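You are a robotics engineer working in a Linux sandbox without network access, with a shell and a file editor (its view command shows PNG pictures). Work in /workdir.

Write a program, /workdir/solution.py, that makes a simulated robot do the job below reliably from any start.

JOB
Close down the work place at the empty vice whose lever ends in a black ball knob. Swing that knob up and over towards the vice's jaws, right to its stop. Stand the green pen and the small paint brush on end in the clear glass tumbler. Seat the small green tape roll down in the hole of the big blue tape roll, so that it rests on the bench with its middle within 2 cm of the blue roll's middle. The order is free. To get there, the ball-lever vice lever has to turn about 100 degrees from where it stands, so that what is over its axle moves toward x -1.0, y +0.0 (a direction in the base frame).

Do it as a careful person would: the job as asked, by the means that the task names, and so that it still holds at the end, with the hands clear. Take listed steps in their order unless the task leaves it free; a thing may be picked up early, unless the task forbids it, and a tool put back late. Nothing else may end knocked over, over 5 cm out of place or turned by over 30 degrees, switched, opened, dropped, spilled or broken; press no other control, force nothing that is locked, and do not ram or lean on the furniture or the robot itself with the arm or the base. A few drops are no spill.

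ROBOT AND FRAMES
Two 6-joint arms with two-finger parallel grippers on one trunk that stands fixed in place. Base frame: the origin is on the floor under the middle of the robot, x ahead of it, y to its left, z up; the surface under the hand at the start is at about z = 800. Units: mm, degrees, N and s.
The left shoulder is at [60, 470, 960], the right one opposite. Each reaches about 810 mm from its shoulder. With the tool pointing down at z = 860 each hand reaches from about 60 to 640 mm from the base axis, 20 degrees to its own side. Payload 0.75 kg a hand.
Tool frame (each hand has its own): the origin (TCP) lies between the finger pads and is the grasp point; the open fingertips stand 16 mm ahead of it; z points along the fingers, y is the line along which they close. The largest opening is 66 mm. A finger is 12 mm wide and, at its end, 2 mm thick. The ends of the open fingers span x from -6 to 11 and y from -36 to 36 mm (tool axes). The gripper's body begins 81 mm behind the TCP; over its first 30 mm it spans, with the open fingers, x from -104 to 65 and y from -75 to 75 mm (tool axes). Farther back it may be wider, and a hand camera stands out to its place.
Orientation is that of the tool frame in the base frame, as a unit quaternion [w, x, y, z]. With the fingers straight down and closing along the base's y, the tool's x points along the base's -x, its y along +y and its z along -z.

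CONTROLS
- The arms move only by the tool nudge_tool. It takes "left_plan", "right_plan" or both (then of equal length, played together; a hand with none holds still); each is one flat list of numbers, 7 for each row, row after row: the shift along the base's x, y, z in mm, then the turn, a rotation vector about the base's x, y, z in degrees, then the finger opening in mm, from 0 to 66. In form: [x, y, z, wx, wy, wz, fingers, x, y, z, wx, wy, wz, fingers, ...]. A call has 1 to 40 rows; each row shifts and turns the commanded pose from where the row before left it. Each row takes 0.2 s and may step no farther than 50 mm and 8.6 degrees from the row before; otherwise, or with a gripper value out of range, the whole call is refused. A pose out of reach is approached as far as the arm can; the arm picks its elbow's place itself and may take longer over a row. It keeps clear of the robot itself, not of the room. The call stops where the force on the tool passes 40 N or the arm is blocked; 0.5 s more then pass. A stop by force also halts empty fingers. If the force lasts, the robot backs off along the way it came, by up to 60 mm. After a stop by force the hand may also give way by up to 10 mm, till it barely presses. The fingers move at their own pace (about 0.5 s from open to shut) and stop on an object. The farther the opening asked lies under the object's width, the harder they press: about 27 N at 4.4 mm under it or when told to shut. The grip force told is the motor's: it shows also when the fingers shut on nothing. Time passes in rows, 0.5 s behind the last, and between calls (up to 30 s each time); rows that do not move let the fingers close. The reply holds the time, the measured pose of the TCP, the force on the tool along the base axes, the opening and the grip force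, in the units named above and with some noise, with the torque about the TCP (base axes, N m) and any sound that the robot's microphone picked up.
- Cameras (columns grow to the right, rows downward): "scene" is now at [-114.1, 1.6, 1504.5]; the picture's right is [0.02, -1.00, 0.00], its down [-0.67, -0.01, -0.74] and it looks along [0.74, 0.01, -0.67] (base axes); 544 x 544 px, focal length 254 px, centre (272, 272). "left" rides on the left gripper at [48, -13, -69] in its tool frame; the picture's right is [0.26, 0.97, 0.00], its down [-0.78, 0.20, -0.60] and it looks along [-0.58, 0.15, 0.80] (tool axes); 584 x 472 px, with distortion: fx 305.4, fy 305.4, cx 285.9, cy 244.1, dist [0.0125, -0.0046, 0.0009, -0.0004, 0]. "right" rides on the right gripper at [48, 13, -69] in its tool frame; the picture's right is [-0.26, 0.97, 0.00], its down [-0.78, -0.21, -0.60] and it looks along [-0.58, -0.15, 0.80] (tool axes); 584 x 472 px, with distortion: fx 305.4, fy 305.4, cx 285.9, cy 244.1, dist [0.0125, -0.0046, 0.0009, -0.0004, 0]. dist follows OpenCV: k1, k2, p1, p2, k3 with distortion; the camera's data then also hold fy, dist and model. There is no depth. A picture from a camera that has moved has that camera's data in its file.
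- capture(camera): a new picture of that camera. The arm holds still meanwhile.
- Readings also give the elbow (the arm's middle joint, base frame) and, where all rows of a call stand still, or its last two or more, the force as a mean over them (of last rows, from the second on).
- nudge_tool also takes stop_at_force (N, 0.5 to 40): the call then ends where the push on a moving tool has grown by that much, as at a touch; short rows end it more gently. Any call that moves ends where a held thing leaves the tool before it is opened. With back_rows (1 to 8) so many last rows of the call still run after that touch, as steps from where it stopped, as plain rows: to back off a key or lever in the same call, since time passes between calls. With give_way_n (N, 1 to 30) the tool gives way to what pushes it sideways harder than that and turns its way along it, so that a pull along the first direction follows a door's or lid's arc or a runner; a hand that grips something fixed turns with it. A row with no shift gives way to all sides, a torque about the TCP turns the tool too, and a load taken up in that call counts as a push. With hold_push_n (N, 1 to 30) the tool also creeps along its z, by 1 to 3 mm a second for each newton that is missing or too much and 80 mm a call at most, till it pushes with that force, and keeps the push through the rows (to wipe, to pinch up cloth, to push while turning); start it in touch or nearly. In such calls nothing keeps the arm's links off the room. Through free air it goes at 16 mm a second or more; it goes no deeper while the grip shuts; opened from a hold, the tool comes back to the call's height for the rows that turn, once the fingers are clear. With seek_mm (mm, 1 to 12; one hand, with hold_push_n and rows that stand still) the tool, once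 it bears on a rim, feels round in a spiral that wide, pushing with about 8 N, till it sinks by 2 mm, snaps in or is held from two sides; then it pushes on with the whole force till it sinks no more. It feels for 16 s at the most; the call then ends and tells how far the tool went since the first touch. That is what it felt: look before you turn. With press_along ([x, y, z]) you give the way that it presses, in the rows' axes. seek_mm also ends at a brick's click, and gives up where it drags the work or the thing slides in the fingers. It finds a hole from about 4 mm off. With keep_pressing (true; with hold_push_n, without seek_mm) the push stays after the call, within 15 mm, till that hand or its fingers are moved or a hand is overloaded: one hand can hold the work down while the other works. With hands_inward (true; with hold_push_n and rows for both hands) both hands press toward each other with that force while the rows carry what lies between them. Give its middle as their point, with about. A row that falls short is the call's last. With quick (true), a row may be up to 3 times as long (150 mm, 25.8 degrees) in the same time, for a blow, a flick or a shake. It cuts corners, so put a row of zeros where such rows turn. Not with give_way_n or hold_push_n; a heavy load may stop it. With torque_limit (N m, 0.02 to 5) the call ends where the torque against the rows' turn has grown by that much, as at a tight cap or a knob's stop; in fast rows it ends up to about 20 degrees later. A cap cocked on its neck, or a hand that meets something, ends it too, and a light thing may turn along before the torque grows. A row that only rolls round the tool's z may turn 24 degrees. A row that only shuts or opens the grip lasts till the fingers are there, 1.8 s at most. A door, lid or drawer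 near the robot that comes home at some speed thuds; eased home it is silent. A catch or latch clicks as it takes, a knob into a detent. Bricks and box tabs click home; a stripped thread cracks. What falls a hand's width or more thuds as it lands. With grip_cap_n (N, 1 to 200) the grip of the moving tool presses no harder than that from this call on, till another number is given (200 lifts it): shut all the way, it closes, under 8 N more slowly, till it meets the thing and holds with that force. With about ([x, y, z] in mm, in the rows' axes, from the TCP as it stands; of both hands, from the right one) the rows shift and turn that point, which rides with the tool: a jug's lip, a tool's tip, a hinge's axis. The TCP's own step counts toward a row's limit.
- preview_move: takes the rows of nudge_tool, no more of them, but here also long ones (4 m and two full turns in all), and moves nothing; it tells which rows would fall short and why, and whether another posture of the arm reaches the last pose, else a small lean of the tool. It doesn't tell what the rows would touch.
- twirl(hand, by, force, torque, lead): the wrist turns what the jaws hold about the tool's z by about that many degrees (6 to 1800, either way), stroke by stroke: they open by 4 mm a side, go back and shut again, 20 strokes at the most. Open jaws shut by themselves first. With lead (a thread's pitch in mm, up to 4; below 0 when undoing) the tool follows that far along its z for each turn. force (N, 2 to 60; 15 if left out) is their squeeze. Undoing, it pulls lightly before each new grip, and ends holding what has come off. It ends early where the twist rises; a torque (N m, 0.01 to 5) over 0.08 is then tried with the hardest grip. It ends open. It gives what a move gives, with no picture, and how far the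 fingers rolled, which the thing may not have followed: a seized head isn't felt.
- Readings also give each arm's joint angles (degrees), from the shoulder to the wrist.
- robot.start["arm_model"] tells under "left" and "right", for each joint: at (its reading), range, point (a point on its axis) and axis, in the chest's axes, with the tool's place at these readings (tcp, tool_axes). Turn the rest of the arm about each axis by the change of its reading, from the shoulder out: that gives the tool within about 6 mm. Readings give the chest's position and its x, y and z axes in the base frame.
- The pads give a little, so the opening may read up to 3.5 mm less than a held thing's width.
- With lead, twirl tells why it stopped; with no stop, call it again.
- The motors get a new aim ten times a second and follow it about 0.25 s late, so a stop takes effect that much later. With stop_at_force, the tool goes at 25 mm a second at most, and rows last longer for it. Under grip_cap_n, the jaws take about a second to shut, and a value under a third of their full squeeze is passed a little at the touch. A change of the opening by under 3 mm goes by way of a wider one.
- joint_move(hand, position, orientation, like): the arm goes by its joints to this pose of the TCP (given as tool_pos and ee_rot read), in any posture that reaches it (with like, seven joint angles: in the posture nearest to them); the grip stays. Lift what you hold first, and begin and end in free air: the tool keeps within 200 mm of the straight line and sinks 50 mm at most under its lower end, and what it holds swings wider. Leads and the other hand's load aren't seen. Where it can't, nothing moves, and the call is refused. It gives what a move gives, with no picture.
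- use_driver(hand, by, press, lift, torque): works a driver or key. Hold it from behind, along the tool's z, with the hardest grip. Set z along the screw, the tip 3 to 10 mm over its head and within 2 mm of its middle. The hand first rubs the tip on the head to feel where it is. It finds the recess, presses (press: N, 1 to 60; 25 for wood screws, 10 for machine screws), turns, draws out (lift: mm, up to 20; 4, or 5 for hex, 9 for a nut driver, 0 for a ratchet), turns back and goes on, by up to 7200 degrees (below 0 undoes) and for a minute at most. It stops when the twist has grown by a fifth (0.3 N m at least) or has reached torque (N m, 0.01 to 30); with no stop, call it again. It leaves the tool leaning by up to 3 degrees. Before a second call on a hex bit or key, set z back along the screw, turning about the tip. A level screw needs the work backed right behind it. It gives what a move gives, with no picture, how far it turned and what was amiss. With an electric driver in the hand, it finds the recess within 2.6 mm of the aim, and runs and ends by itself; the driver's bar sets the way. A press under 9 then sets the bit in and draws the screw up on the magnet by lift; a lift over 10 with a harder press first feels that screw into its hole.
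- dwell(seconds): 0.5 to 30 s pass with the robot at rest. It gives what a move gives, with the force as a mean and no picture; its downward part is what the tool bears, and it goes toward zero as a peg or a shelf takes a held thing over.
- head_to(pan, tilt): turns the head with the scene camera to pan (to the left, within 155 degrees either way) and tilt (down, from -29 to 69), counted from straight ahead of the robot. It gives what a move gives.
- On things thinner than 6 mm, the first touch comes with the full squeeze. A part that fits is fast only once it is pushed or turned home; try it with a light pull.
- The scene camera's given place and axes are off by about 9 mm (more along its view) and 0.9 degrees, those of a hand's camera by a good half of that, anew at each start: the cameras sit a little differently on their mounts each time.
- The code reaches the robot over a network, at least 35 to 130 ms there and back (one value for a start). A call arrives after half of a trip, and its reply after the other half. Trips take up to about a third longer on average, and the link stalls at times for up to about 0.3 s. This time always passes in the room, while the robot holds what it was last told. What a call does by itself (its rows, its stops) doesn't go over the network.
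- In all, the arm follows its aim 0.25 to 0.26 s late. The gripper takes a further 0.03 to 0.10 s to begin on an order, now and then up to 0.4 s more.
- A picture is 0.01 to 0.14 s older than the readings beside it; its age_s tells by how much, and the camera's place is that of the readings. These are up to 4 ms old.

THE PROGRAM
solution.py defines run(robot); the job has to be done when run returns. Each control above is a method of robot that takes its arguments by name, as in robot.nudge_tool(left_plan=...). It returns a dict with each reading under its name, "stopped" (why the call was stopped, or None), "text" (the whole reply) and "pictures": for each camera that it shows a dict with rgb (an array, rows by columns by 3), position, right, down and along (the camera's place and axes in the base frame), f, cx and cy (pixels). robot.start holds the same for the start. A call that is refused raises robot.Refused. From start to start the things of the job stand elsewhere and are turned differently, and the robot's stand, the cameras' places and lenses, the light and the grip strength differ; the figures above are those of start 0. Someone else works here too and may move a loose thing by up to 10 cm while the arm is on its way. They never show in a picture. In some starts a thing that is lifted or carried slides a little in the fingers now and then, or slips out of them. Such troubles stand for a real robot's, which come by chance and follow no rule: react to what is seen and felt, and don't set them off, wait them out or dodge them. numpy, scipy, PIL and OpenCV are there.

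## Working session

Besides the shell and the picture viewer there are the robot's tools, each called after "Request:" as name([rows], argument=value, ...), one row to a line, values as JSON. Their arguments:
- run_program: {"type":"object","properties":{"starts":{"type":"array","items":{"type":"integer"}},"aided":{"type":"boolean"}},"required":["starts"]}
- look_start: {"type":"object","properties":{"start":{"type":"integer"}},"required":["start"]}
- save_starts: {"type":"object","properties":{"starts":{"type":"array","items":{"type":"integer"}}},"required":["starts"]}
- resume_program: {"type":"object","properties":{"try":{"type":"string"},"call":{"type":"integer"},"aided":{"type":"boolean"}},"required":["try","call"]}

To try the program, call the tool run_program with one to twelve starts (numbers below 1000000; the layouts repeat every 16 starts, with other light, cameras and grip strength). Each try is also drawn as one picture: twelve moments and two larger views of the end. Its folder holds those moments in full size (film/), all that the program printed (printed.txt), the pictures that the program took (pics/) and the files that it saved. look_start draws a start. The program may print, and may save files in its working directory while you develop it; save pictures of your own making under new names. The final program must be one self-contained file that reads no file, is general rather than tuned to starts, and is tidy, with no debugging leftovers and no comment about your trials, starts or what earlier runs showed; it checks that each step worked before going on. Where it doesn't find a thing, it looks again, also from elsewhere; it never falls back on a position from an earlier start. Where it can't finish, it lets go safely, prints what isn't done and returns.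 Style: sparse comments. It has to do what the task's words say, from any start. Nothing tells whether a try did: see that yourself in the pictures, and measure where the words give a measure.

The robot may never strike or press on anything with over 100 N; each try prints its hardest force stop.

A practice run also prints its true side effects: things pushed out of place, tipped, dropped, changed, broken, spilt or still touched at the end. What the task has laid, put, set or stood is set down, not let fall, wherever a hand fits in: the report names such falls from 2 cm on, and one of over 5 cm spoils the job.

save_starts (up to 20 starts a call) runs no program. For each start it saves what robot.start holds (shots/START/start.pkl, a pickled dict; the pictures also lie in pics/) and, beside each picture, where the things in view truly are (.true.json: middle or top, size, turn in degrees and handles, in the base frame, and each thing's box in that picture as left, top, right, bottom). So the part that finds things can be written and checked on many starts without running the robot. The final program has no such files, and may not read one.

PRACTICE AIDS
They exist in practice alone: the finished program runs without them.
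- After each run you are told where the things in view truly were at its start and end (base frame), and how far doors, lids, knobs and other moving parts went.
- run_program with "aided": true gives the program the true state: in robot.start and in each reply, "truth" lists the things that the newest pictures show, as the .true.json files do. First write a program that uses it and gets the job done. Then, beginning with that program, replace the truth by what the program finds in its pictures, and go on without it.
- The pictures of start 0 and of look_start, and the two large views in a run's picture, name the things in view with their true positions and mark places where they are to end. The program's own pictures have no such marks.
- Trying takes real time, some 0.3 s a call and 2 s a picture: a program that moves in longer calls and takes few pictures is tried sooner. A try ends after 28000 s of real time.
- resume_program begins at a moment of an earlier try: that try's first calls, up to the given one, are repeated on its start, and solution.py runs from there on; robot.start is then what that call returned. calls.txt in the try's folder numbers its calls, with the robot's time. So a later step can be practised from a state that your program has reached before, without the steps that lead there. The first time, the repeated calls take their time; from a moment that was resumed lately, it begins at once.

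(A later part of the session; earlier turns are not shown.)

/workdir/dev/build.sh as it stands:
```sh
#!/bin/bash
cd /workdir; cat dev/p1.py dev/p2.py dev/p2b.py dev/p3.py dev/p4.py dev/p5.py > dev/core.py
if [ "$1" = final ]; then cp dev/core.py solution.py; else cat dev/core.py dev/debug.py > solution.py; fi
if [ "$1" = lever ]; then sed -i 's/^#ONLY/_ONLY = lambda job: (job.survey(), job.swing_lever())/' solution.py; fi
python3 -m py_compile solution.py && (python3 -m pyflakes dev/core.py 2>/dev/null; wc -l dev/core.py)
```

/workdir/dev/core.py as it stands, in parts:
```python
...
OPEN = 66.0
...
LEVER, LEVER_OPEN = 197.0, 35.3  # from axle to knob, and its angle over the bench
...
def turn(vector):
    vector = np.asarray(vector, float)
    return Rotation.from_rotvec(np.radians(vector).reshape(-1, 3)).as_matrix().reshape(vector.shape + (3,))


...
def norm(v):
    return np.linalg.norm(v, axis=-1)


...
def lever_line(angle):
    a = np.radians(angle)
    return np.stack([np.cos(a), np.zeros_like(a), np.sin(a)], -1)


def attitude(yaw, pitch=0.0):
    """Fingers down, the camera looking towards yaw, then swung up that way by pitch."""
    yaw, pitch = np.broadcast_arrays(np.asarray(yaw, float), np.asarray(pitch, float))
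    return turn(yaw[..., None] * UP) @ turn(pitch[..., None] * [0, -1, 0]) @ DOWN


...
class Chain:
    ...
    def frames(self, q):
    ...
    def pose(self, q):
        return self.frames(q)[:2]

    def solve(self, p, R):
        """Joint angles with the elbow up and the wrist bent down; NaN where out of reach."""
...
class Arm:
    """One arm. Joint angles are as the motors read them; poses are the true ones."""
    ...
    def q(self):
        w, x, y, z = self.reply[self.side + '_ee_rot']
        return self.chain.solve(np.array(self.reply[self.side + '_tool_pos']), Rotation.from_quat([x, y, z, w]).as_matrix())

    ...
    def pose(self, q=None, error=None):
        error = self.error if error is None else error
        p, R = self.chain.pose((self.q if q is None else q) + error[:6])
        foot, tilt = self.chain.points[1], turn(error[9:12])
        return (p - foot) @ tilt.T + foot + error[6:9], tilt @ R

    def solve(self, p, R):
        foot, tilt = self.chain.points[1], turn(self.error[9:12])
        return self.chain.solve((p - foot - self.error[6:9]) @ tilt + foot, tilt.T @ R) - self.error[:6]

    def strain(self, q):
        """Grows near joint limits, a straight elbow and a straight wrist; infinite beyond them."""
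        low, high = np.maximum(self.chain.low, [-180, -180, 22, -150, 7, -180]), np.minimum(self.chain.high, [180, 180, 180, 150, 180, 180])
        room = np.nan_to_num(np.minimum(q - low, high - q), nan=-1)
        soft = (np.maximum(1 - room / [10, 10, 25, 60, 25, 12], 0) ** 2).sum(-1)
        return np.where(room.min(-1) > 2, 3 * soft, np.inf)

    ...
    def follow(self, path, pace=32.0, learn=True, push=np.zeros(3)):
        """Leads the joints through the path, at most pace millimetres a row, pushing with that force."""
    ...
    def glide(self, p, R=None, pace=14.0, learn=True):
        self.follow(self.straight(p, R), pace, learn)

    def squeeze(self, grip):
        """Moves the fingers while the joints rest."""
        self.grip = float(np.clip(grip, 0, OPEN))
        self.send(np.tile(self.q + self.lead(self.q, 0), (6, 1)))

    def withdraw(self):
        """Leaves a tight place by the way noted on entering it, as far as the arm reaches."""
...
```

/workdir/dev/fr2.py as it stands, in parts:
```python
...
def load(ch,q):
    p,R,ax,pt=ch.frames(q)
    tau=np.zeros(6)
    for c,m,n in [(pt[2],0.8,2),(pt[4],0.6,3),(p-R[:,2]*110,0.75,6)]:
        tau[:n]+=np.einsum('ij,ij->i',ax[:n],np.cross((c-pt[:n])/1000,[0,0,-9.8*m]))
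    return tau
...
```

```bash
cd /workdir; awk '/search_knob|ball knob/ && !s {s=1} {a[NR]=$0} END{}' runs/014_start1/dbg.txt; n=$(grep -n "is_put (pen" runs/014_start1/dbg.txt | tail -1 | cut -d: -f1); tail -n +$n runs/014_start1/dbg.txt | cut -c1-170 | head -90
```

```text
166 is_put (pen) -> .
167   move r [ 267. -471. 1153.] err [-0.9 -0.1  0. ] dq [-2 -2  1  1  1 -1] F [11  1  9] o 66.0 t 304.2
168   move l [ 710.  214. 1073.] err [-1.2  0.   2.7] dq [ 1 -6  7  0 -4 -4] F [-27   8  -5] o 65.8 t 309.1
170   move l [ 675.  217. 1054.] err [ 0.2  1.  -0.1] dq [ 0  0  2 -5  0  5] F [1 0 6] o 65.8 t 312.5
172   move l [ 645.  126. 1042.] err [-1.7  2.6  2. ] dq [ 0 -5  4  0  6 -2] F [ 10 -10  -2] o 65.8 t 314.7
173 search  -> <ball knob [ 735.6  124.6 1007.3] ax[100   0   0] s0.66>
174   move l [ 688.  131. 1019.] err [ 0.2 -0.8 -0.6] dq [ 1  3 -4  3  3 -1] F [ 3 -3  5] o 65.8 t 317.7
175 confirm  -> <ball knob [ 735.9  126.  1005.9] ax[100   0   0] s0.51>
176   move l [ 737.  128. 1010.] err [0.5 1.4 3.7] dq [ -1  -3   3 -17  -1  16] F [-22  16   4] o 65.8 t 319.8
177   move l [ 737.  127. 1006.] err [0.6 1.  0.2] dq [ 0  1 -1 -4  1  4] F [-18  15   4] o 65.8 t 321.2
178   squeeze (0,) o 32.2 gf 33.1 shift [-0.6 -1.9  0.1]
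179   TRUE ball-lever vice lever [614.0, 113.0, 931.0] None None None 91.2
179   move l [ 717.  125. 1030.] err [ 2.7 -0.7 -2.4] dq [-2  7 -6 -6 -7 -2] F [ 29 -17 -11] o 32.2 t 325.2
180 STOPPED stopped in row 2 (left hand): the force on the tool passed its limit at 40 N (the readings are from after the stop); the commanded pose is now the measured on
180   TRUE ball-lever vice lever [614.0, 113.0, 932.0] None None None 90.8
180   move l [ 716.  125. 1031.] err [ 28.   -0.4 -24. ] dq [-14  75 -84  -6  -9   5] F [-5  5  1] o 32.2 t 326.2
182 STOPPED stopped in row 5 (left hand): the force on the tool passed its limit at 40 N (the readings are from after the stop); the commanded pose is now the measured on
182   TRUE ball-lever vice lever [613.0, 113.0, 933.0] None None None 89.4
182   move l [ 713.  125. 1034.] err [ 22.7  -0.2 -19.2] dq [-12  59 -66  -5 -10   1] F [-25  19  -1] o 32.2 t 328.4
183   TRUE ball-lever vice lever [613.0, 113.0, 932.0] None None None 89.5
184 STOPPED stopped in row 4 (left hand): the force on the tool passed its limit at 40 N (the readings are from after the stop); the commanded pose is now the measured on
184   TRUE ball-lever vice lever [612.0, 113.0, 933.0] None None None 88.7
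184   move l [ 711.  125. 1036.] err [ 24.6  -0.1 -20. ] dq [-13  64 -74   5  -8  -8] F [-22  17   0] o 32.2 t 330.6
186 STOPPED stopped in row 5 (left hand): the force on the tool passed its limit at 40 N (the readings are from after the stop); the commanded pose is now the measured on
186   TRUE ball-lever vice lever [612.0, 113.0, 934.0] None None None 88.0
186   move l [ 709.  125. 1038.] err [ 25.1  -0.4 -19.7] dq [-13  64 -72  -3 -10   1] F [-21  16  -2] o 32.2 t 332.8
188 STOPPED stopped in row 4 (left hand): the force on the tool passed its limit at 40 N (the readings are from after the stop); the commanded pose is now the measured on
188   TRUE ball-lever vice lever [611.0, 113.0, 934.0] None None None 86.9
188   move l [ 707.  125. 1040.] err [ 24.6  -0.3 -19. ] dq [-14  61 -67  -8 -12   7] F [-24  18  -1] o 32.0 t 334.9
189   TRUE ball-lever vice lever [611.0, 113.0, 934.0] None None None 87.0
190 STOPPED stopped in row 4 (left hand): the force on the tool passed its limit at 40 N (the readings are from after the stop); the commanded pose is now the measured on
190   TRUE ball-lever vice lever [611.0, 113.0, 935.0] None None None 86.4
190   move l [ 705.  125. 1041.] err [ 26.   -0.1 -19.2] dq [-15  63 -69  -9 -14   9] F [-3  5  0] o 32.0 t 337.0
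190 swing_lever RAISED Trouble('the lever did not come to its stop')
192   squeeze (57.0,) o 57.0 gf 0.1 shift [ 0.2 -0.   1. ]
193   move l [ 650.  135. 1053.] err [ 1.4  0.1 -5. ] dq [ 0  6 -1 -3  2  2] F [ 20 -14  -3] o 57.0 t 342.2
194   move l [ 614.   92. 1059.] err [ 2.  -0.   1.6] dq [-1  3 -9 11  2 -1] F [ 0  1 -7] o 66.0 t 344.6
196   move l [ 613.  177. 1085.] err [ 0.6 -0.1  0.5] dq [-1  0  1 -4 -4 -8] F [ 17 -14   0] o 66.0 t 346.6
198   move l [ 639.  228. 1044.] err [-0.7 -0.3  0.2] dq [-2 -2  1  3 -8  0] F [ 15 -10  -3] o 66.0 t 348.6
199 search_knob  -> <ball knob [ 701.1  126.  1043. ] ax[100   0   0] s0.63>
200   move l [ 653.  133. 1049.] err [ 0.2 -1.1 -3.4] dq [ 0  3  0 -1 -1 -4] F [-14  13   1] o 66.0 t 351.7
201   move l [ 652.  133. 1053.] err [-0.3 -0.4  0.7] dq [ 1  0 -2  7  0 -3] F [ 13 -10  -6] o 66.0 t 353.1
202 confirm  -> <ball knob [ 700.6  125.1 1043. ] ax[100   0   0] s0.54>
203   move l [ 700.  126. 1042.] err [-0.7  0.6 -1.6] dq [ 1 -1  3 -1  3 -2] F [-20  14   1] o 66.0 t 355.2
204   TRUE ball-lever vice lever [610.0, 113.0, 935.0] None None None 86.3
204   squeeze (0,) o 34.3 gf 33.0 shift [-0.2 -1.   0.6]
205   TRUE ball-lever vice lever [602.0, 113.0, 940.0] None None None 76.6
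205   move l [ 673.  124. 1062.] err [ 1.  -0.6  0.5] dq [ 0  2 -3 -8  0  3] F [ 28 -17  -8] o 34.3 t 359.2
206   TRUE ball-lever vice lever [594.0, 113.0, 945.0] None None None 67.1
206   move l [ 644.  124. 1077.] err [ 3.1 -1.   0.5] dq [-2  5 -7 -6 -4 -1] F [ 27 -14  -9] o 34.3 t 361.4
207   TRUE ball-lever vice lever [584.0, 113.0, 947.0] None None None 57.0
207   move l [ 611.  123. 1088.] err [ 2.6 -1.2  1.1] dq [-2  4 -6 -5 -3 -3] F [ 24 -10  -8] o 34.3 t 363.7
208   TRUE ball-lever vice lever [573.0, 113.0, 948.0] None None None 47.2
208   move l [ 579.  123. 1092.] err [ 3.6 -1.2  1.4] dq [ -4   3  -5  -4 -10  -4] F [23 -8 -4] o 34.3 t 365.9
209   TRUE ball-lever vice lever [563.0, 113.0, 948.0] None None None 36.7
209   move l [ 544.  122. 1090.] err [ 2.8 -1.4  1.3] dq [ -3   2  -2 -11  -9   0] F [21 -9 -1] o 33.6 t 368.1
210   TRUE ball-lever vice lever [552.0, 113.0, 945.0] None None None 26.1
210   move l [ 510.  121. 1081.] err [ 2.3 -1.4  1.1] dq [ -3   1  -1  -8 -10  -3] F [19 -9  0] o 33.1 t 370.3
211   TRUE ball-lever vice lever [542.0, 113.0, 940.0] None None None 15.0
211   move l [ 476.  120. 1066.] err [ 0.3 -1.2 -0. ] dq [-1  0  3 -8 -6 -4] F [ 17 -11   1] o 32.9 t 372.5
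212   TRUE ball-lever vice lever [534.0, 113.0, 934.0] None None None 5.0
212   move l [ 449.  120. 1047.] err [ 1.5 -1.1  0.6] dq [ -3  -1   2  -6 -11 -12] F [ 15 -13  -2] o 32.9 t 374.7
213   TRUE ball-lever vice lever [530.0, 113.0, 930.0] None None None -0.2
213   move l [ 437.  119. 1035.] err [ 2.4 -1.1  1.6] dq [ -2   2  -1 -11  -3 -10] F [ 8 -2  5] o 32.7 t 376.5
214   TRUE ball-lever vice lever [529.0, 113.0, 929.0] None None None -1.6
214   move l [ 434.  119. 1031.] err [ 3.9 -0.4  3.4] dq [ -3   2  -3 -14  -1  -9] F [ 8 -4  8] o 32.7 t 378.1
215   TRUE ball-lever vice lever [527.0, 113.0, 927.0] None None None -3.8
215   move l [ 429.  119. 1026.] err [ 3.4 -0.3  3.3] dq [ -4  -1  -1 -11  -5 -12] F [ 8 -6  7] o 32.7 t 379.7
216   TRUE ball-lever vice lever [526.0, 113.0, 925.0] None None None -6.0
216   move l [ 424.  119. 1020.] err [ 3.1 -0.5  3. ] dq [ -3   0   0 -13  -4 -10] F [6 1 5] o 32.7 t 381.3
217   move l [ 424.  119. 1020.] err [ 6.8 -0.1  8.6] dq [ -6  -1  -6 -19  -1 -10] F [14 -1  6] o 32.7 t 382.9
218   squeeze (66.0,) o 65.8 gf 0.0 shift [-0.4 -0.   0.4]
219   move l [ 370.  122. 1047.] err [1.4 0.4 1.6] dq [-1  0 -1 -3  0 -2] F [  6 -13  -3] o 65.8 t 386.9
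220   move l [ 329.  125. 1045.] err [ 0.2 -1.5  0.1] dq [ 0  1 -1 -2 -3  0] F [  6 -15  -1] o 65.8 t 388.6
222   move l [ 357.  215. 1058.] err [-0.8 -0.8 -0.8] dq [2 2 0 1 2 6] F [  4 -14   0] o 65.8 t 390.8
224   move l [ 346.   41. 1029.] err [-0.8 -0.5 -0.5] dq [ 2  2  0 -3  2  1] F [-2 17 -2] o 65.8 t 393.4
225 search_knob  -> <ball knob [ 418.3  120.4 1012.5] ax[100   0   0] s0.75>
225 swing_lever () -> None
226   move l [ 256.  481. 1149.] err [-1.3 -2.  -0. ] dq [ 8 -4  3 -2 -1  6] F [12 -1  8] o 65.8 t 398.9
227   move r [ 269. -471. 1149.] err [ 1.2 -0.  -3.3] dq [-1  4  3  1 -1  4] F [-10  -1 -10] o 66.0 t 400.3
227 errors [-1.3 -0.1  0.3  1.2  0.4 -1.4  0.   2.8  0.1 -0.1 -0.1  0.  -4.4  0.5 -4.3 -0.3  0.5 -0.6] [-0.7 -0.4 -0.2  4.3 -2.6  0.5 -0.9 -2.6 -0.1  0.1  0.1 -0.  -1.2 -
```

```bash
cd /workdir && for r in 014_start0 014_start4 014_start9 014_start10 014_start11 013_start2 013_start7 012_start3 012_start5 012_start8; do echo "== $r"; awk '/confirm  -> <ball/ && !s {s=1} s' runs/$r/dbg.txt | grep -v "^.*search\|RAISED" | head -16 | sed 's/ball-lever vice //; s/None//g; s/(.* hand).*//; s/\[ */[/g; s/  */ /g' | grep -v "TRUE" | head -9 | cut -c1-130; done
```

```text
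== 014_start0
166 confirm -> <ball knob [733.3 106.5 1005.8] ax[100 0 0] s0.63>
167 move l [734. 106. 1004.] err [0.7 -0.9 -1.6] dq [-1 6 -11 -18 6 26] F [-21 7 4] o 65.9 t 314.0
168 squeeze (0,) o 31.5 gf 26.8 shift [-0.9 -1.3 1.1]
169 STOPPED stopped in row 3 
169 move l [731. 104. 1009.] err [19. -0.3 -23. ] dq [3 55 -58 -7 -34 64] F [-27 10 4] o 31.5 t 317.0
171 STOPPED stopped in row 4 
171 move l [729. 105. 1011.] err [20.2 0.1 -23.6] dq [3 56 -54 15 -38 43] F [-18 9 4] o 31.4 t 319.3
173 STOPPED stopped in row 4 
173 move l [728. 105. 1012.] err [21.6 -0.1 -25. ] dq [2 60 -57 24 -39 37] F [6 -1 0] o 31.4 t 321.5
== 014_start4
207 confirm -> <ball knob [728.5 116.4 1008.4] ax[100 0 0] s0.55>
208 move l [729. 116. 1010.] err [0.2 -0.9 1.8] dq [0 0 -2 1 -2 1] F [-14 11 4] o 66.1 t 347.4
209 move l [728. 117. 1002.] err [-0.4 0.5 -5.9] dq [0 1 7 -2 -2 -1] F [6 -4 -4] o 66.1 t 348.8
210 move l [730. 117. 1021.] err [1.3 0.1 12.6] dq [-1 -2 -17 21 3 -18] F [-3 2 -6] o 66.1 t 350.2
211 move l [729. 118. 1006.] err [0.2 1.5 -2.2] dq [0 0 3 -5 2 15] F [5 -4 4] o 66.1 t 351.5
212 move l [728. 117. 1005.] err [-0.1 1. -3. ] dq [0 0 5 -8 0 3] F [12 -10 -7] o 66.1 t 352.9
213 squeeze (0,) o 32.2 gf 31.2 shift [-0.7 -1.5 0.2]
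214 STOPPED stopped in row 3 
214 move l [725. 116. 1009.] err [18.6 -0.3 -22.8] dq [-8 60 -64 -13 -4 13] F [-22 18 1] o 32.2 t 355.8
== 014_start9
201 confirm -> <ball knob [728.3 211.3 1007.5] ax[100 0 0] s0.53>
202 move l [729. 212. 1011.] err [0.4 0.7 3.4] dq [0 -1 -1 -9 3 7] F [-20 11 0] o 66.0 t 353.3
203 move l [729. 212. 1006.] err [0.7 1. -1.4] dq [-2 1 -2 11 0 -10] F [-7 2 2] o 66.0 t 354.7
204 squeeze (0,) o 33.3 gf 33.1 shift [-0.4 -0.8 -0.1]
205 STOPPED stopped in row 4 
205 move l [726. 211. 1010.] err [19.4 -0.2 -22.7] dq [-10 53 -52 6 -10 -9] F [-25 15 -1] o 33.3 t 357.6
207 STOPPED stopped in row 4 
207 move l [725. 212. 1011.] err [22. 0.3 -24.9] dq [-12 58 -57 3 -11 -5] F [-14 10 -2] o 33.3 t 359.8
209 STOPPED stopped in row 4 
== 014_start10
298 confirm -> <ball knob [726.6 -98.7 1008.2] ax[100 0 0] s0.58>
299 move r [727. -98. 1008.] err [0.2 0.3 -0.7] dq [0 2 -4 -7 1 12] F [-19 -10 4] o 66.0 t 481.1
300 squeeze (0,) o 32.6 gf 28.9 shift [-0.1 0.5 1. ]
301 STOPPED stopped in row 4 
301 move r [721. -98. 1016.] err [16.6 0.2 -19.5] dq [5 40 -29 55 -41 5] F [-25 -11 3] o 32.3 t 484.1
303 STOPPED stopped in row 6 
303 move r [716. -97. 1023.] err [17.2 0.6 -18.1] dq [3 44 -40 37 -31 20] F [-22 -8 0] o 32.3 t 486.6
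305 STOPPED stopped in row 4 
305 move r [714. -97. 1025.] err [22.7 0.2 -22.4] dq [2 58 -50 66 -35 13] F [-5 -1 -1] o 32.0 t 488.6
== 014_start11
167 confirm -> <ball knob [734.2 -85. 1006.6] ax[100 0 0] s0.58>
168 move r [735. -84. 1006.] err [0.7 0.5 -0.9] dq [-1 6 -9 -6 2 7] F [-19 -12 8] o 66.1 t 304.0
169 squeeze (0,) o 31.5 gf 32.9 shift [-0.2 0.4 0.4]
170 STOPPED stopped in row 4 
170 move r [731. -84. 1012.] err [17.9 0. -21.1] dq [7 48 -45 64 -48 -1] F [-16 -10 4] o 31.5 t 307.1
172 STOPPED stopped in row 5 
172 move r [728. -83. 1016.] err [20. 0.4 -21.6] dq [7 53 -52 68 -48 2] F [-24 -13 4] o 31.3 t 309.4
174 STOPPED stopped in row 5 
174 move r [724. -83. 1020.] err [20. 0.2 -20.9] dq [5 55 -51 72 -39 1] F [-14 -8 2] o 31.3 t 311.7
== 013_start2
204 confirm -> <ball knob [739. -85.7 1005.9] ax[100 0 0] s0.61>
205 move r [739. -87. 1002.] err [-0. -1. -3.5] dq [-1 1 1 -6 5 3] F [-21 -6 6] o 66.0 t 361.0
206 move r [740. -86. 1014.] err [1.3 0.2 8.4] dq [1 4 -22 -37 4 41] F [-7 -2 -4] o 66.0 t 362.4
207 move r [741. -87. 1016.] err [1.9 -1.1 9.9] dq [0 1 -16 -22 -1 23] F [23 8 -8] o 66.0 t 363.8
208 move r [740. -86. 1014.] err [0.8 -0.4 7.9] dq [0 0 -10 -11 1 14] F [22 7 -9] o 66.0 t 365.2
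209 move r [741. -86. 1000.] err [2.2 -0.6 -5.6] dq [0 10 -12 -15 -1 18] F [-16 -4 6] o 66.0 t 366.7
210 squeeze (0,) o 30.9 gf 32.1 shift [-2.5 5. 3.5]
211 move r [713. -83. 1032.] err [-0.5 2.2 -3.7] dq [2 2 2 1 -4 5] F [33 15 -7] o 30.8 t 370.7
212 move r [681. -83. 1057.] err [1.4 0.6 -2.3] dq [1 4 -3 -3 -4 -1] F [14 9 -6] o 30.8 t 373.1
== 013_start7
203 confirm -> <ball knob [735.5 113.8 1007.6] ax[100 0 0] s0.67>
204 move l [734. 113. 1010.] err [-1.8 -1.2 1.9] dq [0 2 -12 -24 14 28] F [-26 9 2] o 66.1 t 342.0
205 move l [735. 112. 1013.] err [-0.5 -1.7 5.3] dq [0 3 -14 -8 8 9] F [23 -8 -4] o 66.1 t 343.4
206 move l [735. 112. 1014.] err [-0.5 -1.5 6.8] dq [0 2 -14 -5 9 8] F [2 -2 -4] o 66.1 t 344.7
207 move l [735. 113. 1015.] err [-0.6 -1. 7.5] dq [0 1 -13 -6 9 9] F [12 -4 -4] o 66.1 t 346.1
208 move l [735. 113. 1015.] err [-0.8 -1.3 7.8] dq [0 0 -13 -7 9 9] F [-1 1 -4] o 66.1 t 347.5
209 squeeze (0,) o 31.6 gf 23.5 shift [1.2 3. 1.1]
210 move l [705. 114. 1049.] err [2.8 2.4 6.3] dq [-3 2 -10 3 1 -2] F [36 -13 -1] o 31.6 t 351.7
211 move l [671. 113. 1073.] err [-0.5 -0.3 3.5] dq [-1 0 -5 1 5 -6] F [14 -6 -5] o 31.4 t 353.8
== 012_start3
247 confirm -> <ball knob [733.1 127.1 1004.2] ax[100 0 0] s0.25>
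248 move l [733. 128. 1002.] err [0.3 0.5 -1.7] dq [0 2 -3 5 3 -6] F [-13 9 3] o 66.1 t 394.9
249 move l [733. 127. 1004.] err [0.2 -0.3 -0.1] dq [0 2 -6 12 3 -13] F [8 -4 -6] o 66.1 t 396.4
250 squeeze (0,) o 32.2 gf 33.1 shift [-0.9 -0.8 1.3]
251 move l [705. 126. 1037.] err [1.5 0.6 1.4] dq [-1 0 1 -13 -6 5] F [30 -18 -4] o 32.2 t 400.4
252 move l [671. 125. 1063.] err [-0.1 -0.5 2.2] dq [0 -3 7 -11 -9 -1] F [30 -21 2] o 32.2 t 402.6
253 move l [633. 124. 1080.] err [-0.9 -1.4 1.6] dq [2 -3 5 -9 -6 7] F [17 -12 -3] o 32.2 t 404.9
254 move l [594. 123. 1088.] err [-0.1 -1.4 0.5] dq [1 -1 5 -9 -8 7] F [24 -18 2] o 32.0 t 407.1
255 move l [554. 122. 1088.] err [1.5 -1.9 0.1] dq [1 3 0 -9 -6 3] F [21 -19 1] o 32.0 t 409.3
== 012_start5
179 confirm -> <ball knob [735.4 -89.9 1006.8] ax[100 0 0] s0.41>
180 move r [735. -90. 1006.] err [-0.3 0.3 -0.8] dq [0 0 1 4 1 -3] F [-21 -6 7] o 66.0 t 302.2
181 squeeze (0,) o 30.7 gf 33.3 shift [-0.4 0.7 0.8]
182 move r [710. -90. 1035.] err [0.4 -0.5 -3.5] dq [0 2 2 3 -1 6] F [18 9 -8] o 30.7 t 306.3
183 move r [676. -89. 1061.] err [0.5 0.4 -2. ] dq [1 1 3 6 -4 -5] F [33 15 -3] o 30.7 t 308.8
184 move r [639. -89. 1078.] err [0.4 0.8 -2. ] dq [0 1 4 12 -6 -10] F [27 14 -3] o 30.7 t 311.0
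185 move r [600. -88. 1086.] err [2. 1. -2.] dq [1 3 1 6 -8 0] F [29 17 2] o 30.7 t 313.4
186 move r [560. -87. 1086.] err [2.3 1.3 -1.7] dq [0 5 -2 5 -6 4] F [26 18 1] o 30.5 t 315.9
187 move r [520. -86. 1078.] err [2.3 1.1 -1.2] dq [-2 4 -2 8 -6 4] F [22 18 0] o 30.5 t 318.3
== 012_start8
230 confirm -> <ball knob [736.5 109.8 1003.5] ax[100 0 0] s0.50>
231 move l [734. 109. 1000.] err [-2.1 -0.6 -3.1] dq [1 -4 12 12 -1 -9] F [-23 8 6] o 66.1 t 382.7
232 move l [736. 109. 1003.] err [-0.4 -0.9 -0.1] dq [1 0 -1 -5 0 6] F [-22 7 5] o 66.1 t 384.2
233 squeeze (0,) o 31.8 gf 22.5 shift [-0.6 -1. 0.4]
234 move l [709. 109. 1035.] err [1.4 0.1 0.4] dq [0 3 -6 -2 0 5] F [35 -15 -5] o 31.8 t 388.4
235 move l [676. 109. 1060.] err [0.7 0.4 0.9] dq [1 -2 3 -1 -7 -3] F [29 -13 -2] o 31.5 t 390.8
236 move l [638. 108. 1077.] err [-0.5 -0.9 -0.5] dq [1 -1 2 -1 -3 0] F [30 -14 1] o 31.1 t 393.2
237 move l [598. 108. 1085.] err [0.5 -0.4 -1.3] dq [0 3 -3 0 3 4] F [22 -13 -1] o 31.1 t 395.6
238 move l [558. 108. 1084.] err [1.4 -0.2 -1.7] dq [-1 2 2 3 -6 5] F [29 -18 4] o 31.1 t 398.0
```

```bash
cd /workdir && cat dev/t11.py; sed -n 1,12p runs/014_start1/calls.txt | cut -c1-250; sed -n 178,184p runs/014_start1/calls.txt | cut -c1-700
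```

```text
from rep import *
import re,time
def job(run):
    r=Run(run); things={}
    for l in open(r.dir+'/dbg.txt'):
        m=re.match(r' *(\d+) search  -> <(.*?) \[(.*?)\] ax\[(.*?)\]',l)
        if m and int(m[1])<=53: things[SH[m[2]]]=S.Thing(SH[m[2]],np.array(m[3].split(),float),S.turn(S.bearing(np.array(m[4].split(),float))*S.UP))
    room=S.Room.__new__(S.Room); room.things=things; room.height=r.d['height']; room.front=222.
    x,y,room.levels=[room.LOW[k]+room.STEP*np.arange(n) for k,n in enumerate(room.SIZE)]; room.ground=np.stack(np.meshgrid(x,y,[0.],indexing='ij'),-1)[:,:,0]; room.place_vice()
    return r,S.Planner(room),things
if __name__=='__main__':
  for s in sys.argv[1:]:
    r,plan,things=job('013_start'+s); arms=list(r.arms.values())
    c,ax,arm=min([(*plan.swing(a,35.3),a) for a in arms],key=lambda t:t[0])
    print(s,'lever',arm.side,round(c,1),'elbow',[int(arm.solve(plan.room.axle+197*S.lever_line(a),ax(a))[2]) for a in (35,50,70,90)],end=' ')
    for sh in (S.BRUSH,):
        t=time.time(); arm,p,R,foot=plan.picking(arms,things[sh],things[S.TUMBLER]); load=S.in_hand(things[sh],p,R); c,p2,R2=plan.placing(arm,load,foot,things[S.TUMBLER])
        arm.load=load; arm.reply=dict(arm.reply,**{arm.side+'_opening':16}); arm.grip=0
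        vs=plan.viewpoints(arm,things[S.TUMBLER],arm.solve(p2+110*S.UP,R2),180); arm.load=None
        print(sh.name,'grip %.0f tilt %.0f cost %.1f'%((p-things[sh].p)@things[sh].R[:,0],np.degrees(np.arcsin(R[2,0])),c),'slants',[int(np.degrees(np.arccos(S.unit(arm.camera(q)[0]-things[S.TUMBLER].p)[2]))) for q in vs],'%.1fs'%(time.time()-t))
1 1.9 s joint_move
2 4.0 s joint_move
3 5.2 s head_to
4 5.2 s capture
5 7.1 s nudge_tool
6 7.2 s capture
7 9.4 s nudge_tool
8 9.5 s capture
9 11.8 s nudge_tool
10 11.8 s capture
11 14.1 s nudge_tool
12 14.2 s capture
178 323.0 s nudge_tool
179 325.2 s nudge_tool
180 326.2 s nudge_tool
181 327.0 s joint_move
182 328.4 s nudge_tool
183 329.2 s joint_move
184 330.6 s nudge_tool
```

```bash
cd /workdir && export OMP_NUM_THREADS=1; cat dev/fr2.py | head -60; cat dev/rep.py; python3 - <<'E'
import pickle
d=pickle.load(open('runs/006_start1/log.pkl','rb'))
print(d.keys()); m=d['moves']; print(len(m)); print(m[3] if not isinstance(m[3],dict) else {k:v for k,v in m[3].items() if k not in('text','pictures')})
E
```

```text
import pickle,numpy as np
from solution import *
np.set_printoptions(precision=2,suppress=True,linewidth=200)
def load(ch,q):
    p,R,ax,pt=ch.frames(q)
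    tau=np.zeros(6)
    for c,m,n in [(pt[2],0.8,2),(pt[4],0.6,3),(p-R[:,2]*110,0.75,6)]:
        tau[:n]+=np.einsum('ij,ij->i',ax[:n],np.cross((c-pt[:n])/1000,[0,0,-9.8*m]))
    return tau
for side in ['left','right']:
  D=[]
  for s in range(1,13):
    d=pickle.load(open(f'runs/006_start{s}/log.pkl','rb')); ch=Chain(d['start']['arm_model'][side],np.array(d['start']['chest position']))
    for m in d['moves'][side][1:]:
        _,aim,q0,q,q1,st=m; D.append(np.r_[s,aim-q,q-q0,load(ch,q),ch.pose(q)[0]-ch.pose(q1)[0]])
        if st: print(st)
  D=np.array(D); print(side,'tcp err rms',D[:,-3:].std(0),D[:,-3:].mean(0))
  for j in range(6):
    u,dq,tau=D[:,1+j],D[:,7+j],D[:,13+j]; ok=abs(dq)>2
    A=np.c_[np.ones(len(u)),tau,np.sign(dq),np.sign(dq)*abs(tau)][ok]
    x=np.linalg.solve(A.T@A+1e-3*np.eye(4),A.T@u[ok]); res=u[ok]-A@x
    per=[np.mean(res[D[ok,0]==s]*np.sign(dq[ok])[D[ok,0]==s]) for s in range(1,13)]; per2=[np.mean(res[D[ok,0]==s]) for s in range(1,13)]
    print(j,x,'tau',tau.min().round(2),tau.max().round(2),'res',res.std().round(3),'band/start sd',np.std(per).round(3),'sag/start sd',np.std(per2).round(3))
import pickle,numpy as np,json,sys,glob,os,cv2
sys.path.insert(0,'dev')
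import core as S
from PIL import Image
np.set_printoptions(precision=2,suppress=True,linewidth=200)
SH={s.name:s for s in (S.GREEN_ROLL,S.BLUE_ROLL,S.TUMBLER,S.PEN,S.BRUSH,S.BALL)}
class Run:
    def __init__(self,run):
        self.dir=glob.glob(f'runs/{run}*')[0] if not os.path.isdir(run) else run
        self.d=d=pickle.load(open(self.dir+'/dbg.pkl','rb'))
        class R: start=d['start']
        self.arms={k:S.Arm(R,k) for k in ['left','right']}
        for a,e in zip(self.arms.values(),d['errors']): a.error=e
        files=[f for f in sorted(glob.glob(self.dir+'/pics/*.png'),key=lambda f:int(os.path.basename(f).split('_')[0])) if 'scene' not in f and not os.path.basename(f).startswith('000')]
        self.info={v['call']:dict(v,file=f) for v,f in zip(d['views'],files)}
    def view(self,call,distance=None):
        v=self.info[call]; pic=json.load(open(v['file'][:-4]+'.json')); pic['rgb']=np.array(Image.open(v['file']).convert('RGB'))
        arm=self.arms[v['side']]; view=S.View(pic,arm,distance or (v['args'][0] if v['args'] else 300))
        load=v['load'] and S.Thing(SH[v['load'][0]],*v['load'][1:])
        view.load=load; view.opening=v['opening']
        view.free=arm.open_view(v['opening'],load if v.get('past',True) else None)
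        return view
def draw(view,things=(),scale=1,mask=True):
    im=view.rgb.astype(np.uint8).copy()
    if mask: im[~view.free]=im[~view.free]//2+np.uint8([60,0,0])
    im=cv2.resize(im,None,fx=scale,fy=scale)
    for t in things:
        R=t.shape.facing(view,t.p,t.R) if t.shape in (S.PEN,S.BALL) else t.R
        for look,cells in t.shape.cells.items():
            for k,c in enumerate([(255,255,0),(255,0,255)]):
                for u in view.project(t.p+cells[:,k]@R.T):
                    if np.abs(u).max()<3000: cv2.circle(im,tuple(int(x) for x in (u+.5)*scale),1,c,-1)
    return im
def save(ims,name='dev/a.png',cols=3):
    ims=list(ims)
    while len(ims)%cols and len(ims)>cols: ims.append(np.zeros_like(ims[0]))
    Image.fromarray(np.vstack([np.hstack(ims[i:i+cols]) for i in range(0,len(ims),cols)])).save(name)
dict_keys(['log', 'moves', 'start'])
2Traceback (most recent call last):
  File "<stdin>", line 3, in <module>
KeyError: 3
```

```bash
cd /workdir && cat > dev/exp_head.py <<'E'


import pickle, sys
np.set_printoptions(precision=1, suppress=True, linewidth=220)
out = open('dbg.txt', 'w')
def say(*a): print(*a, file=out, flush=True)
def revive(robot, run):
    d = pickle.load(open('/workdir/runs/%s/dbg.pkl' % run, 'rb'))
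    class R: start = d['start']
    arms = {k: Arm(R, k) for k in ('left', 'right')}
    for a, e in zip(arms.values(), d['errors']):
        a.error, a.robot, a.reply = e, robot, robot.start
    return arms, d
def report(arm, tag=''):
    r = arm.reply; F = np.array(r[arm.side + '_ft_force']); T = np.array(r[arm.side + '_wrist_torque'])
    p, R, axes, points = arm.chain.frames(arm.q)
    tau = -(axes * (np.cross(p - points, F) / 1000 + T)).sum(-1)
    lev = [t.get('now') for t in r.get('truth') or [] if t['name'] == 'ball-lever vice lever']
    say(tag, arm.pose()[0], 'q', arm.q[1:3], 'F', F.round(), '|%.0f|' % norm(F), 'tau', tau.round(2).tolist(), 'e', None if arm.aim is None else (arm.aim - arm.q).round(2).tolist(), lev, r.get('stopped') and r['stopped'][:17])
E
cat > dev/exp1.py <<'E'
def run(robot):
    arms, d = revive(robot, '014_start0')
    arm = arms['left']; arm.grip = 0
    say(robot.start.keys()); say(robot.start['text'])
    say('links', norm(np.diff(arm.chain.points, axis=0)), norm(arm.chain.tcp - arm.chain.points[4]))
    knob, R0 = arm.pose()
    axle = knob - LEVER * lever_line(LEVER_OPEN)
    report(arm, 'start'); say(R0.round(2).tolist())
    a = LEVER_OPEN
    for k in range(16):
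        a += 1.0 if k < 8 else 2.0
        try: arm.follow([arm.solve(axle + LEVER * lever_line(a), turn([0, (a - LEVER_OPEN) * 0.3, 0]) @ R0)], 8, False)
        except Trouble as t: pass
        report(arm, '%.0f' % a)
    say(arm.reply['text'])
E
cat dev/core.py dev/exp_head.py dev/exp1.py > solution.py; sed -n 166,170p runs/014_start0/calls.txt
```

```text
166 312.0 s capture
167 314.0 s nudge_tool
168 315.9 s nudge_tool
169 317.0 s nudge_tool
170 317.9 s joint_move
```

Request:
resume_program(try="014_start0", call=168, aided=true)

```text
start 0: the program ran to its end; ended at 341 s after 17 calls; force stops 0; side effects: vice3 lever is still touched; picture: runs/015_start0/film.png
truly, at the start (base frame, mm): ball-lever vice lever middle [620.0, 113.0, 924.0], turned to 100.0 degrees (shut 0.0, open 100.0); green pen middle [420.0, -163.0, 804.0], turned 174.0 degrees; tumbler middle [423.0, -9.0, 846.0], turned 10.0 degrees; paint brush middle [245.0, -313.0, 806.0], turned -104.0 degrees; insulating tape middle [290.0, 371.0, 809.0], turned -49.0 degrees; slotted stator middle [391.0, -610.0, 908.0], turned -117.0 degrees; ball-lever vice jaw middle [433.0, 113.0, 879.0], slid to -12.0 (shut -14.0, open 2.0); insulation slip middle [394.0, 165.0, 800.0], turned 170.0 degrees; slotted stator middle [395.0, -610.0, 836.0], turned -170.0 degrees; masking tape middle [422.0, 290.0, 812.0], turned -180.0 degrees; wound stator middle [478.0, 408.0, 898.0], turned -179.0 degrees; wound stator middle [522.0, 409.0, 935.0], turned 91.0 degrees; wound stator middle [566.0, 408.0, 972.0], turned -90.0 degrees; wound stator middle [434.0, 409.0, 861.0], turned 179.0 degrees; wound stator middle [390.0, 408.0, 824.0], turned -89.0 degrees; wound stator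 middle [522.0, 409.0, 861.0], turned 178.0 degrees
truly, at the end (base frame, mm): ball-lever vice lever middle [604.0, 113.0, 940.0], turned to 78.1 degrees (shut 0.0, open 100.0); green pen middle [449.0, -22.0, 876.0], turned 34.0 degrees; tumbler middle [423.0, -9.0, 846.0], turned 10.0 degrees; paint brush middle [441.0, -2.0, 876.0], turned -162.0 degrees; insulating tape middle [425.0, 291.0, 809.0], turned 8.0 degrees; spray trigger middle [788.0, -50.0, 972.0], turned to -0.0 degrees (shut 0.0, open 20.0); spray bottle middle [812.0, -50.0, 909.0], turned 180.0 degrees; ball-lever vice jaw middle [430.0, 113.0, 879.0], slid to -9.4 (shut -14.0, open 2.0); slotted stator middle [391.0, -610.0, 908.0], turned -117.0 degrees; wound stator middle [610.0, 408.0, 935.0], turned 91.0 degrees; wound stator middle [566.0, 408.0, 972.0], turned -90.0 degrees; wound stator middle [654.0, 408.0, 898.0], turned 179.0 degrees; insulation slip middle [509.0, -36.0, 800.0], turned 160.0 degrees; slotted stator middle [850.0, 365.0, 908.0], turned -129.0 degrees; wound stator middle [566.0, 407.0, 898.0], turned 90.0 degrees; wound stator middle [522.0, 409.0, 935.0], turned 91.0 degrees
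truly, parts that move: ball-lever vice lever turns from 0 (shut) to 100 (open) degrees: 100 at the start, 78.1 to 100 on the way, 78.1 at the end; ball-lever vice jaw slides from -14 (shut) to 2 (open) mm: -12 at the start, -12 to -9.4 on the way, -9.4 at the end; spray trigger turns from 0 (shut) to 20 (open) degrees: -0 at the start, -0 to -0 on the way, -0 at the end; red-grip vice lever turns from 0 (shut) to 100 (open) degrees: -0.8 at the start, -0.8 to -0.8 on the way, -0.8 at the end
```

```bash
cd /workdir; cat runs/015_start0/dbg.txt | cut -c1-260
```

```text
dict_keys(['stopped', 'text', 'clock', 'left_tool_pos', 'left_ee_rot', 'left_ft_force', 'left_mean force', 'left_wrist_torque', 'left_opening', 'left_gripper_force', 'left_joint angles', 'left_elbow', 'right_tool_pos', 'right_ee_rot', 'right_ft_force', 'right_
clock: 315.9
left_tool_pos: [734.6, 107.1, 1003.1]
left_ee_rot: [0.469, 0.053, 0.776, -0.418]
left_ft_force: [-17.2, 4.1, -0.6]
left_mean force: [-16.17, 4.68, 0.15]
left_wrist_torque: [-0.22, -0.21, 0.42]
left_opening: 31.5
left_gripper_force: 26.7
left_joint angles: [22.5, 56.9, 0.0, 38.6, 72.3, 23.8, -38.1]
left_elbow: [322.0, 361.0, 1073.9]
right_tool_pos: [257.9, -482.9, 1149.7]
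right_ee_rot: [-0.005, 0.003, 1.0, -0.003]
right_ft_force: [4.2, 0.1, 2.1]
right_mean force: [5.68, 0.44, 2.34]
right_wrist_torque: [0.04, -0.08, -0.03]
right_opening: 65.4
right_gripper_force: 0.0
right_joint angles: [-3.3, -27.2, 0.0, 98.6, -0.4, 109.2, -3.1]
right_elbow: [-24.0, -465.0, 1254.1]
left joints allow a turn about the tool's z of: [130.0, -210.0]
chest position: [0.2, 0.1, 960.0]
chest axes: [[1.0, 0.0, -0.0001], [0.0, 1.0, 0.0], [0.0001, 0.0, 1.0]]
head pan, tilt: [0.1, 45.0]
links [ 48.  305.8 200.  100.  104.8] 199.80984799546897
start [ 733.4  104.4 1005.1] q [56.9 38.6] F [-17.   4.  -1.] |18| tau [-3.06, 0.57, -1.25, -0.06, -1.54, -0.09] e None [100.0] None
[[-0.56, 0.44, 0.71], [-0.36, 0.64, -0.68], [-0.75, -0.63, -0.2]]
36 [ 731.7  104.8 1006.2] q [56.2 39.5] F [26. -9. -7.] |28| tau [2.98, -6.22, -1.09, 0.33, 1.76, 0.12] e [0.19, -3.38, 0.06, -0.43, -0.1, 1.01] [99.5] None
37 [ 730.6  104.9 1008. ] q [55.7 40.1] F [ 33. -10. -10.] |36| tau [4.27, -9.42, -2.33, 0.58, 2.26, 0.13] e [0.18, -3.63, 0.34, -0.36, 0.1, 1.25] [98.9] None
38 [ 727.1  105.2 1011.6] q [54.4 41.7] F [ 33. -12.  -8.] |36| tau [3.36, -7.7, -1.05, 0.68, 2.29, 0.39] e [0.12, -3.05, -0.44, -0.18, 0.5, 1.36] [97.5] None
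39 [ 725.4  104.9 1014.2] q [53.9 42.1] F [20. -9. -9.] |24| tau [1.67, -7.84, -2.44, 0.63, 1.67, 0.21] e [0.19, -3.33, -0.0, -0.39, 0.22, 1.66] [96.6] None
40 [ 724.1  105.3 1015.7] q [53.3 42.8] F [ 33. -11.  -9.] |36| tau [3.63, -8.24, -1.29, 0.53, 2.31, 0.26] e [0.22, -3.54, 0.19, -0.49, 0.24, 2.17] [95.9] None
41 [ 721.1  105.4 1018.5] q [52.3 44. ] F [ 33. -12.  -8.] |36| tau [3.73, -7.92, -0.93, 0.8, 2.75, 0.47] e [0.17, -3.25, -0.18, -0.03, 0.42, 1.7] [94.8] None
42 [ 719.5  105.3 1020.5] q [51.8 44.4] F [ 32. -11. -10.] |35| tau [3.9, -8.78, -1.5, 0.73, 2.6, 0.38] e [0.22, -3.52, 0.26, 0.32, 0.23, 1.59] [94.0] None
43 [ 717.1  105.1 1022.9] q [51.  45.2] F [ 31. -12.  -8.] |34| tau [3.11, -7.8, -0.88, 0.88, 2.6, 0.6] e [0.15, -3.47, 0.22, 0.68, 0.3, 1.5] [93.0] None
45 [ 712.1  105.1 1028. ] q [49.5 47. ] F [ 28. -11.  -8.] |31| tau [3.08, -7.78, -1.06, 0.63, 2.39, 0.34] e [0.16, -3.4, 0.08, 0.16, 0.4, 1.72] [90.9] None
47 [ 707.1  105.  1031.9] q [48.  48.6] F [ 27. -12.  -6.] |30| tau [2.84, -6.28, -0.09, 0.4, 2.79, 0.16] e [0.15, -3.43, 0.07, 0.36, 0.39, 0.14] [89.1] None
49 [ 702.1  104.8 1035.7] q [46.7 50. ] F [ 32. -13.  -6.] |35| tau [3.21, -6.84, 0.37, 0.28, 3.02, 0.15] e [0.18, -3.55, 0.28, 0.67, 0.15, 0.07] [87.4] None
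51 [ 697.   104.8 1040.1] q [45.3 51.6] F [ 31. -12.  -7.] |34| tau [3.33, -7.36, -0.12, 0.34, 2.41, 0.16] e [0.22, -3.56, 0.17, -0.49, -0.06, 1.46] [85.5] None
53 [ 691.6  105.2 1043.8] q [43.8 53.4] F [ 32. -12.  -5.] |34| tau [3.53, -6.51, 0.77, 0.37, 2.75, 0.29] e [0.19, -3.45, -0.02, -0.21, 0.27, 1.29] [83.6] None
55 [ 686.3  105.  1047.3] q [42.5 54.8] F [ 31. -11.  -7.] |34| tau [3.83, -7.37, 0.23, 0.34, 2.77, 0.21] e [0.19, -3.54, 0.07, -0.23, 0.43, 1.49] [81.9] None
57 [ 680.4  105.3 1051. ] q [41.  56.5] F [ 31. -11.  -4.] |33| tau [4.05, -5.74, 1.34, 0.38, 2.82, 0.36] e [0.21, -3.42, -0.08, -0.19, 0.41, 1.66] [79.9] None
59 [ 675.   105.6 1054.3] q [39.7 58. ] F [ 32. -12.  -4.] |34| tau [3.71, -5.92, 1.66, 0.43, 3.08, 0.47] e [0.26, -3.46, -0.05, -0.44, 0.39, 2.24] [78.1] None
clock: 340.9
left_tool_pos: [676.1, 108.2, 1051.2]
left_ee_rot: [0.421, 0.034, 0.808, -0.41]
left_ft_force: [31.7, -12.2, -4.4]
left_wrist_torque: [0.18, -0.41, -0.24]
left_opening: 32.3
left_gripper_force: 27.2
left_joint angles: [24.7, 39.7, 0.0, 57.9, 61.7, 23.8, -24.8]
left_elbow: [276.0, 370.9, 1153.2]
right_tool_pos: [256.7, -482.9, 1150.5]
right_ee_rot: [-0.003, 0.004, 1.0, -0.003]
right_ft_force: [2.7, 0.5, 0.8]
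right_wrist_torque: [0.02, -0.01, -0.02]
right_opening: 65.4
right_gripper_force: 0.2
right_joint angles: [-3.3, -27.4, 0.0, 98.7, -0.5, 109.2, -3.2]
right_elbow: [-25.0, -465.1, 1253.9]
left joints allow a turn about the tool's z of: [150.0, -200.0]
chest position: [0.3, -0.0, 960.0]
chest axes: [[1.0, 0.0, -0.0002], [0.0, 1.0, 0.0001], [0.0002, -0.0001, 1.0]]
head pan, tilt: [0.1, 45.0]
```

```bash
cd /workdir && cat > dev/exp1.py <<'E'
def run(robot):
    arms, d = revive(robot, '014_start0')
    arm = arms['left']
    arm.squeeze(OPEN); arm.way_out = (0, 60); arm.withdraw()
    p, R = arm.pose(); arm.glide(p + [-30, 0, 130], R)
    rng = np.random.default_rng(1); log = []
    while len(log) < 160:
        q = arm.solve(np.array([rng.uniform(520, 720), rng.uniform(100, 300), rng.uniform(1160, 1230)]), attitude(rng.uniform(-70, 10), rng.uniform(40, 100)))
        if not np.isfinite(arm.strain(q)) or np.abs(q - arm.q).max() > 70: continue
        for k in range(4):
            q0 = arm.q
            goal = q if k == 0 else q + rng.choice([-1, 1], 6) * 2.5 * k
            try: arm.follow(goal, learn=False)
            except Trouble as t: say(t); continue
            r = arm.reply
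            log.append((q0, arm.q, arm.aim, r['left_ft_force'], r['left_wrist_torque']))
    pickle.dump((log, d['start']['arm_model']['left']), open('/workdir/dev/free.pkl', 'wb'))
    pickle.dump((log, d['start']['arm_model']['left']), open('free.pkl', 'wb'))
E
sed -i "s#^    pickle.dump((log, d\['start'\]\['arm_model'\]\['left'\]), open('/workdir/dev/free.pkl', 'wb'))##" dev/exp1.py
cat dev/core.py dev/exp_head.py dev/exp1.py > solution.py
```

```text
(no output)
```

Request:
resume_program(try="014_start0", call=168)

```text
start 0: the program ran to its end; ended at 653 s after 164 calls; force stops 0; side effects: none; picture: runs/016_start0/film.png
truly, at the start (base frame, mm): ball-lever vice lever middle [620.0, 113.0, 924.0], turned to 100.0 degrees (shut 0.0, open 100.0); green pen middle [420.0, -163.0, 804.0], turned 174.0 degrees; tumbler middle [423.0, -9.0, 846.0], turned 10.0 degrees; paint brush middle [245.0, -313.0, 806.0], turned -104.0 degrees; insulating tape middle [290.0, 371.0, 809.0], turned -49.0 degrees; slotted stator middle [391.0, -610.0, 908.0], turned -117.0 degrees; ball-lever vice jaw middle [433.0, 113.0, 879.0], slid to -12.0 (shut -14.0, open 2.0); insulation slip middle [394.0, 165.0, 800.0], turned 170.0 degrees; slotted stator middle [395.0, -610.0, 836.0], turned -170.0 degrees; masking tape middle [422.0, 290.0, 812.0], turned -180.0 degrees; wound stator middle [478.0, 408.0, 898.0], turned -179.0 degrees; wound stator middle [522.0, 409.0, 935.0], turned 91.0 degrees; wound stator middle [566.0, 408.0, 972.0], turned -90.0 degrees; wound stator middle [434.0, 409.0, 861.0], turned 179.0 degrees; wound stator middle [390.0, 408.0, 824.0], turned -89.0 degrees; wound stator middle [522.0, 409.0, 861.0], turned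 178.0 degrees
truly, at the end (base frame, mm): ball-lever vice lever middle [620.0, 113.0, 924.0], turned to 100.0 degrees (shut 0.0, open 100.0); green pen middle [449.0, -22.0, 876.0], turned 34.0 degrees; tumbler middle [423.0, -9.0, 846.0], turned 10.0 degrees; paint brush middle [441.0, -2.0, 876.0], turned -162.0 degrees; insulating tape middle [425.0, 291.0, 809.0], turned 8.0 degrees; slotted stator middle [391.0, -610.0, 908.0], turned -117.0 degrees; ball-lever vice jaw middle [433.0, 113.0, 879.0], slid to -12.0 (shut -14.0, open 2.0); wound stator middle [566.0, 408.0, 972.0], turned -90.0 degrees; wound stator middle [522.0, 409.0, 935.0], turned 91.0 degrees; wound stator middle [610.0, 408.0, 935.0], turned 91.0 degrees; wound stator middle [478.0, 408.0, 898.0], turned -179.0 degrees; slotted stator middle [395.0, -610.0, 836.0], turned -170.0 degrees; wound stator middle [566.0, 407.0, 898.0], turned 90.0 degrees; wound stator middle [602.0, 499.0, 1009.0], turned -178.0 degrees; wound stator middle [558.0, 500.0, 972.0], turned -92.0 degrees; masking tape middle [419.0, 287.0, 812.0], turned 179.0 degrees
truly, parts that move: ball-lever vice lever turns from 0 (shut) to 100 (open) degrees: 100 at the start, 100 to 100 on the way, 100 at the end; ball-lever vice jaw slides from -14 (shut) to 2 (open) mm: -12 at the start, -12 to -12 on the way, -12 at the end; spray trigger turns from 0 (shut) to 20 (open) degrees: -0 at the start, -0 to -0 on the way, -0 at the end
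```

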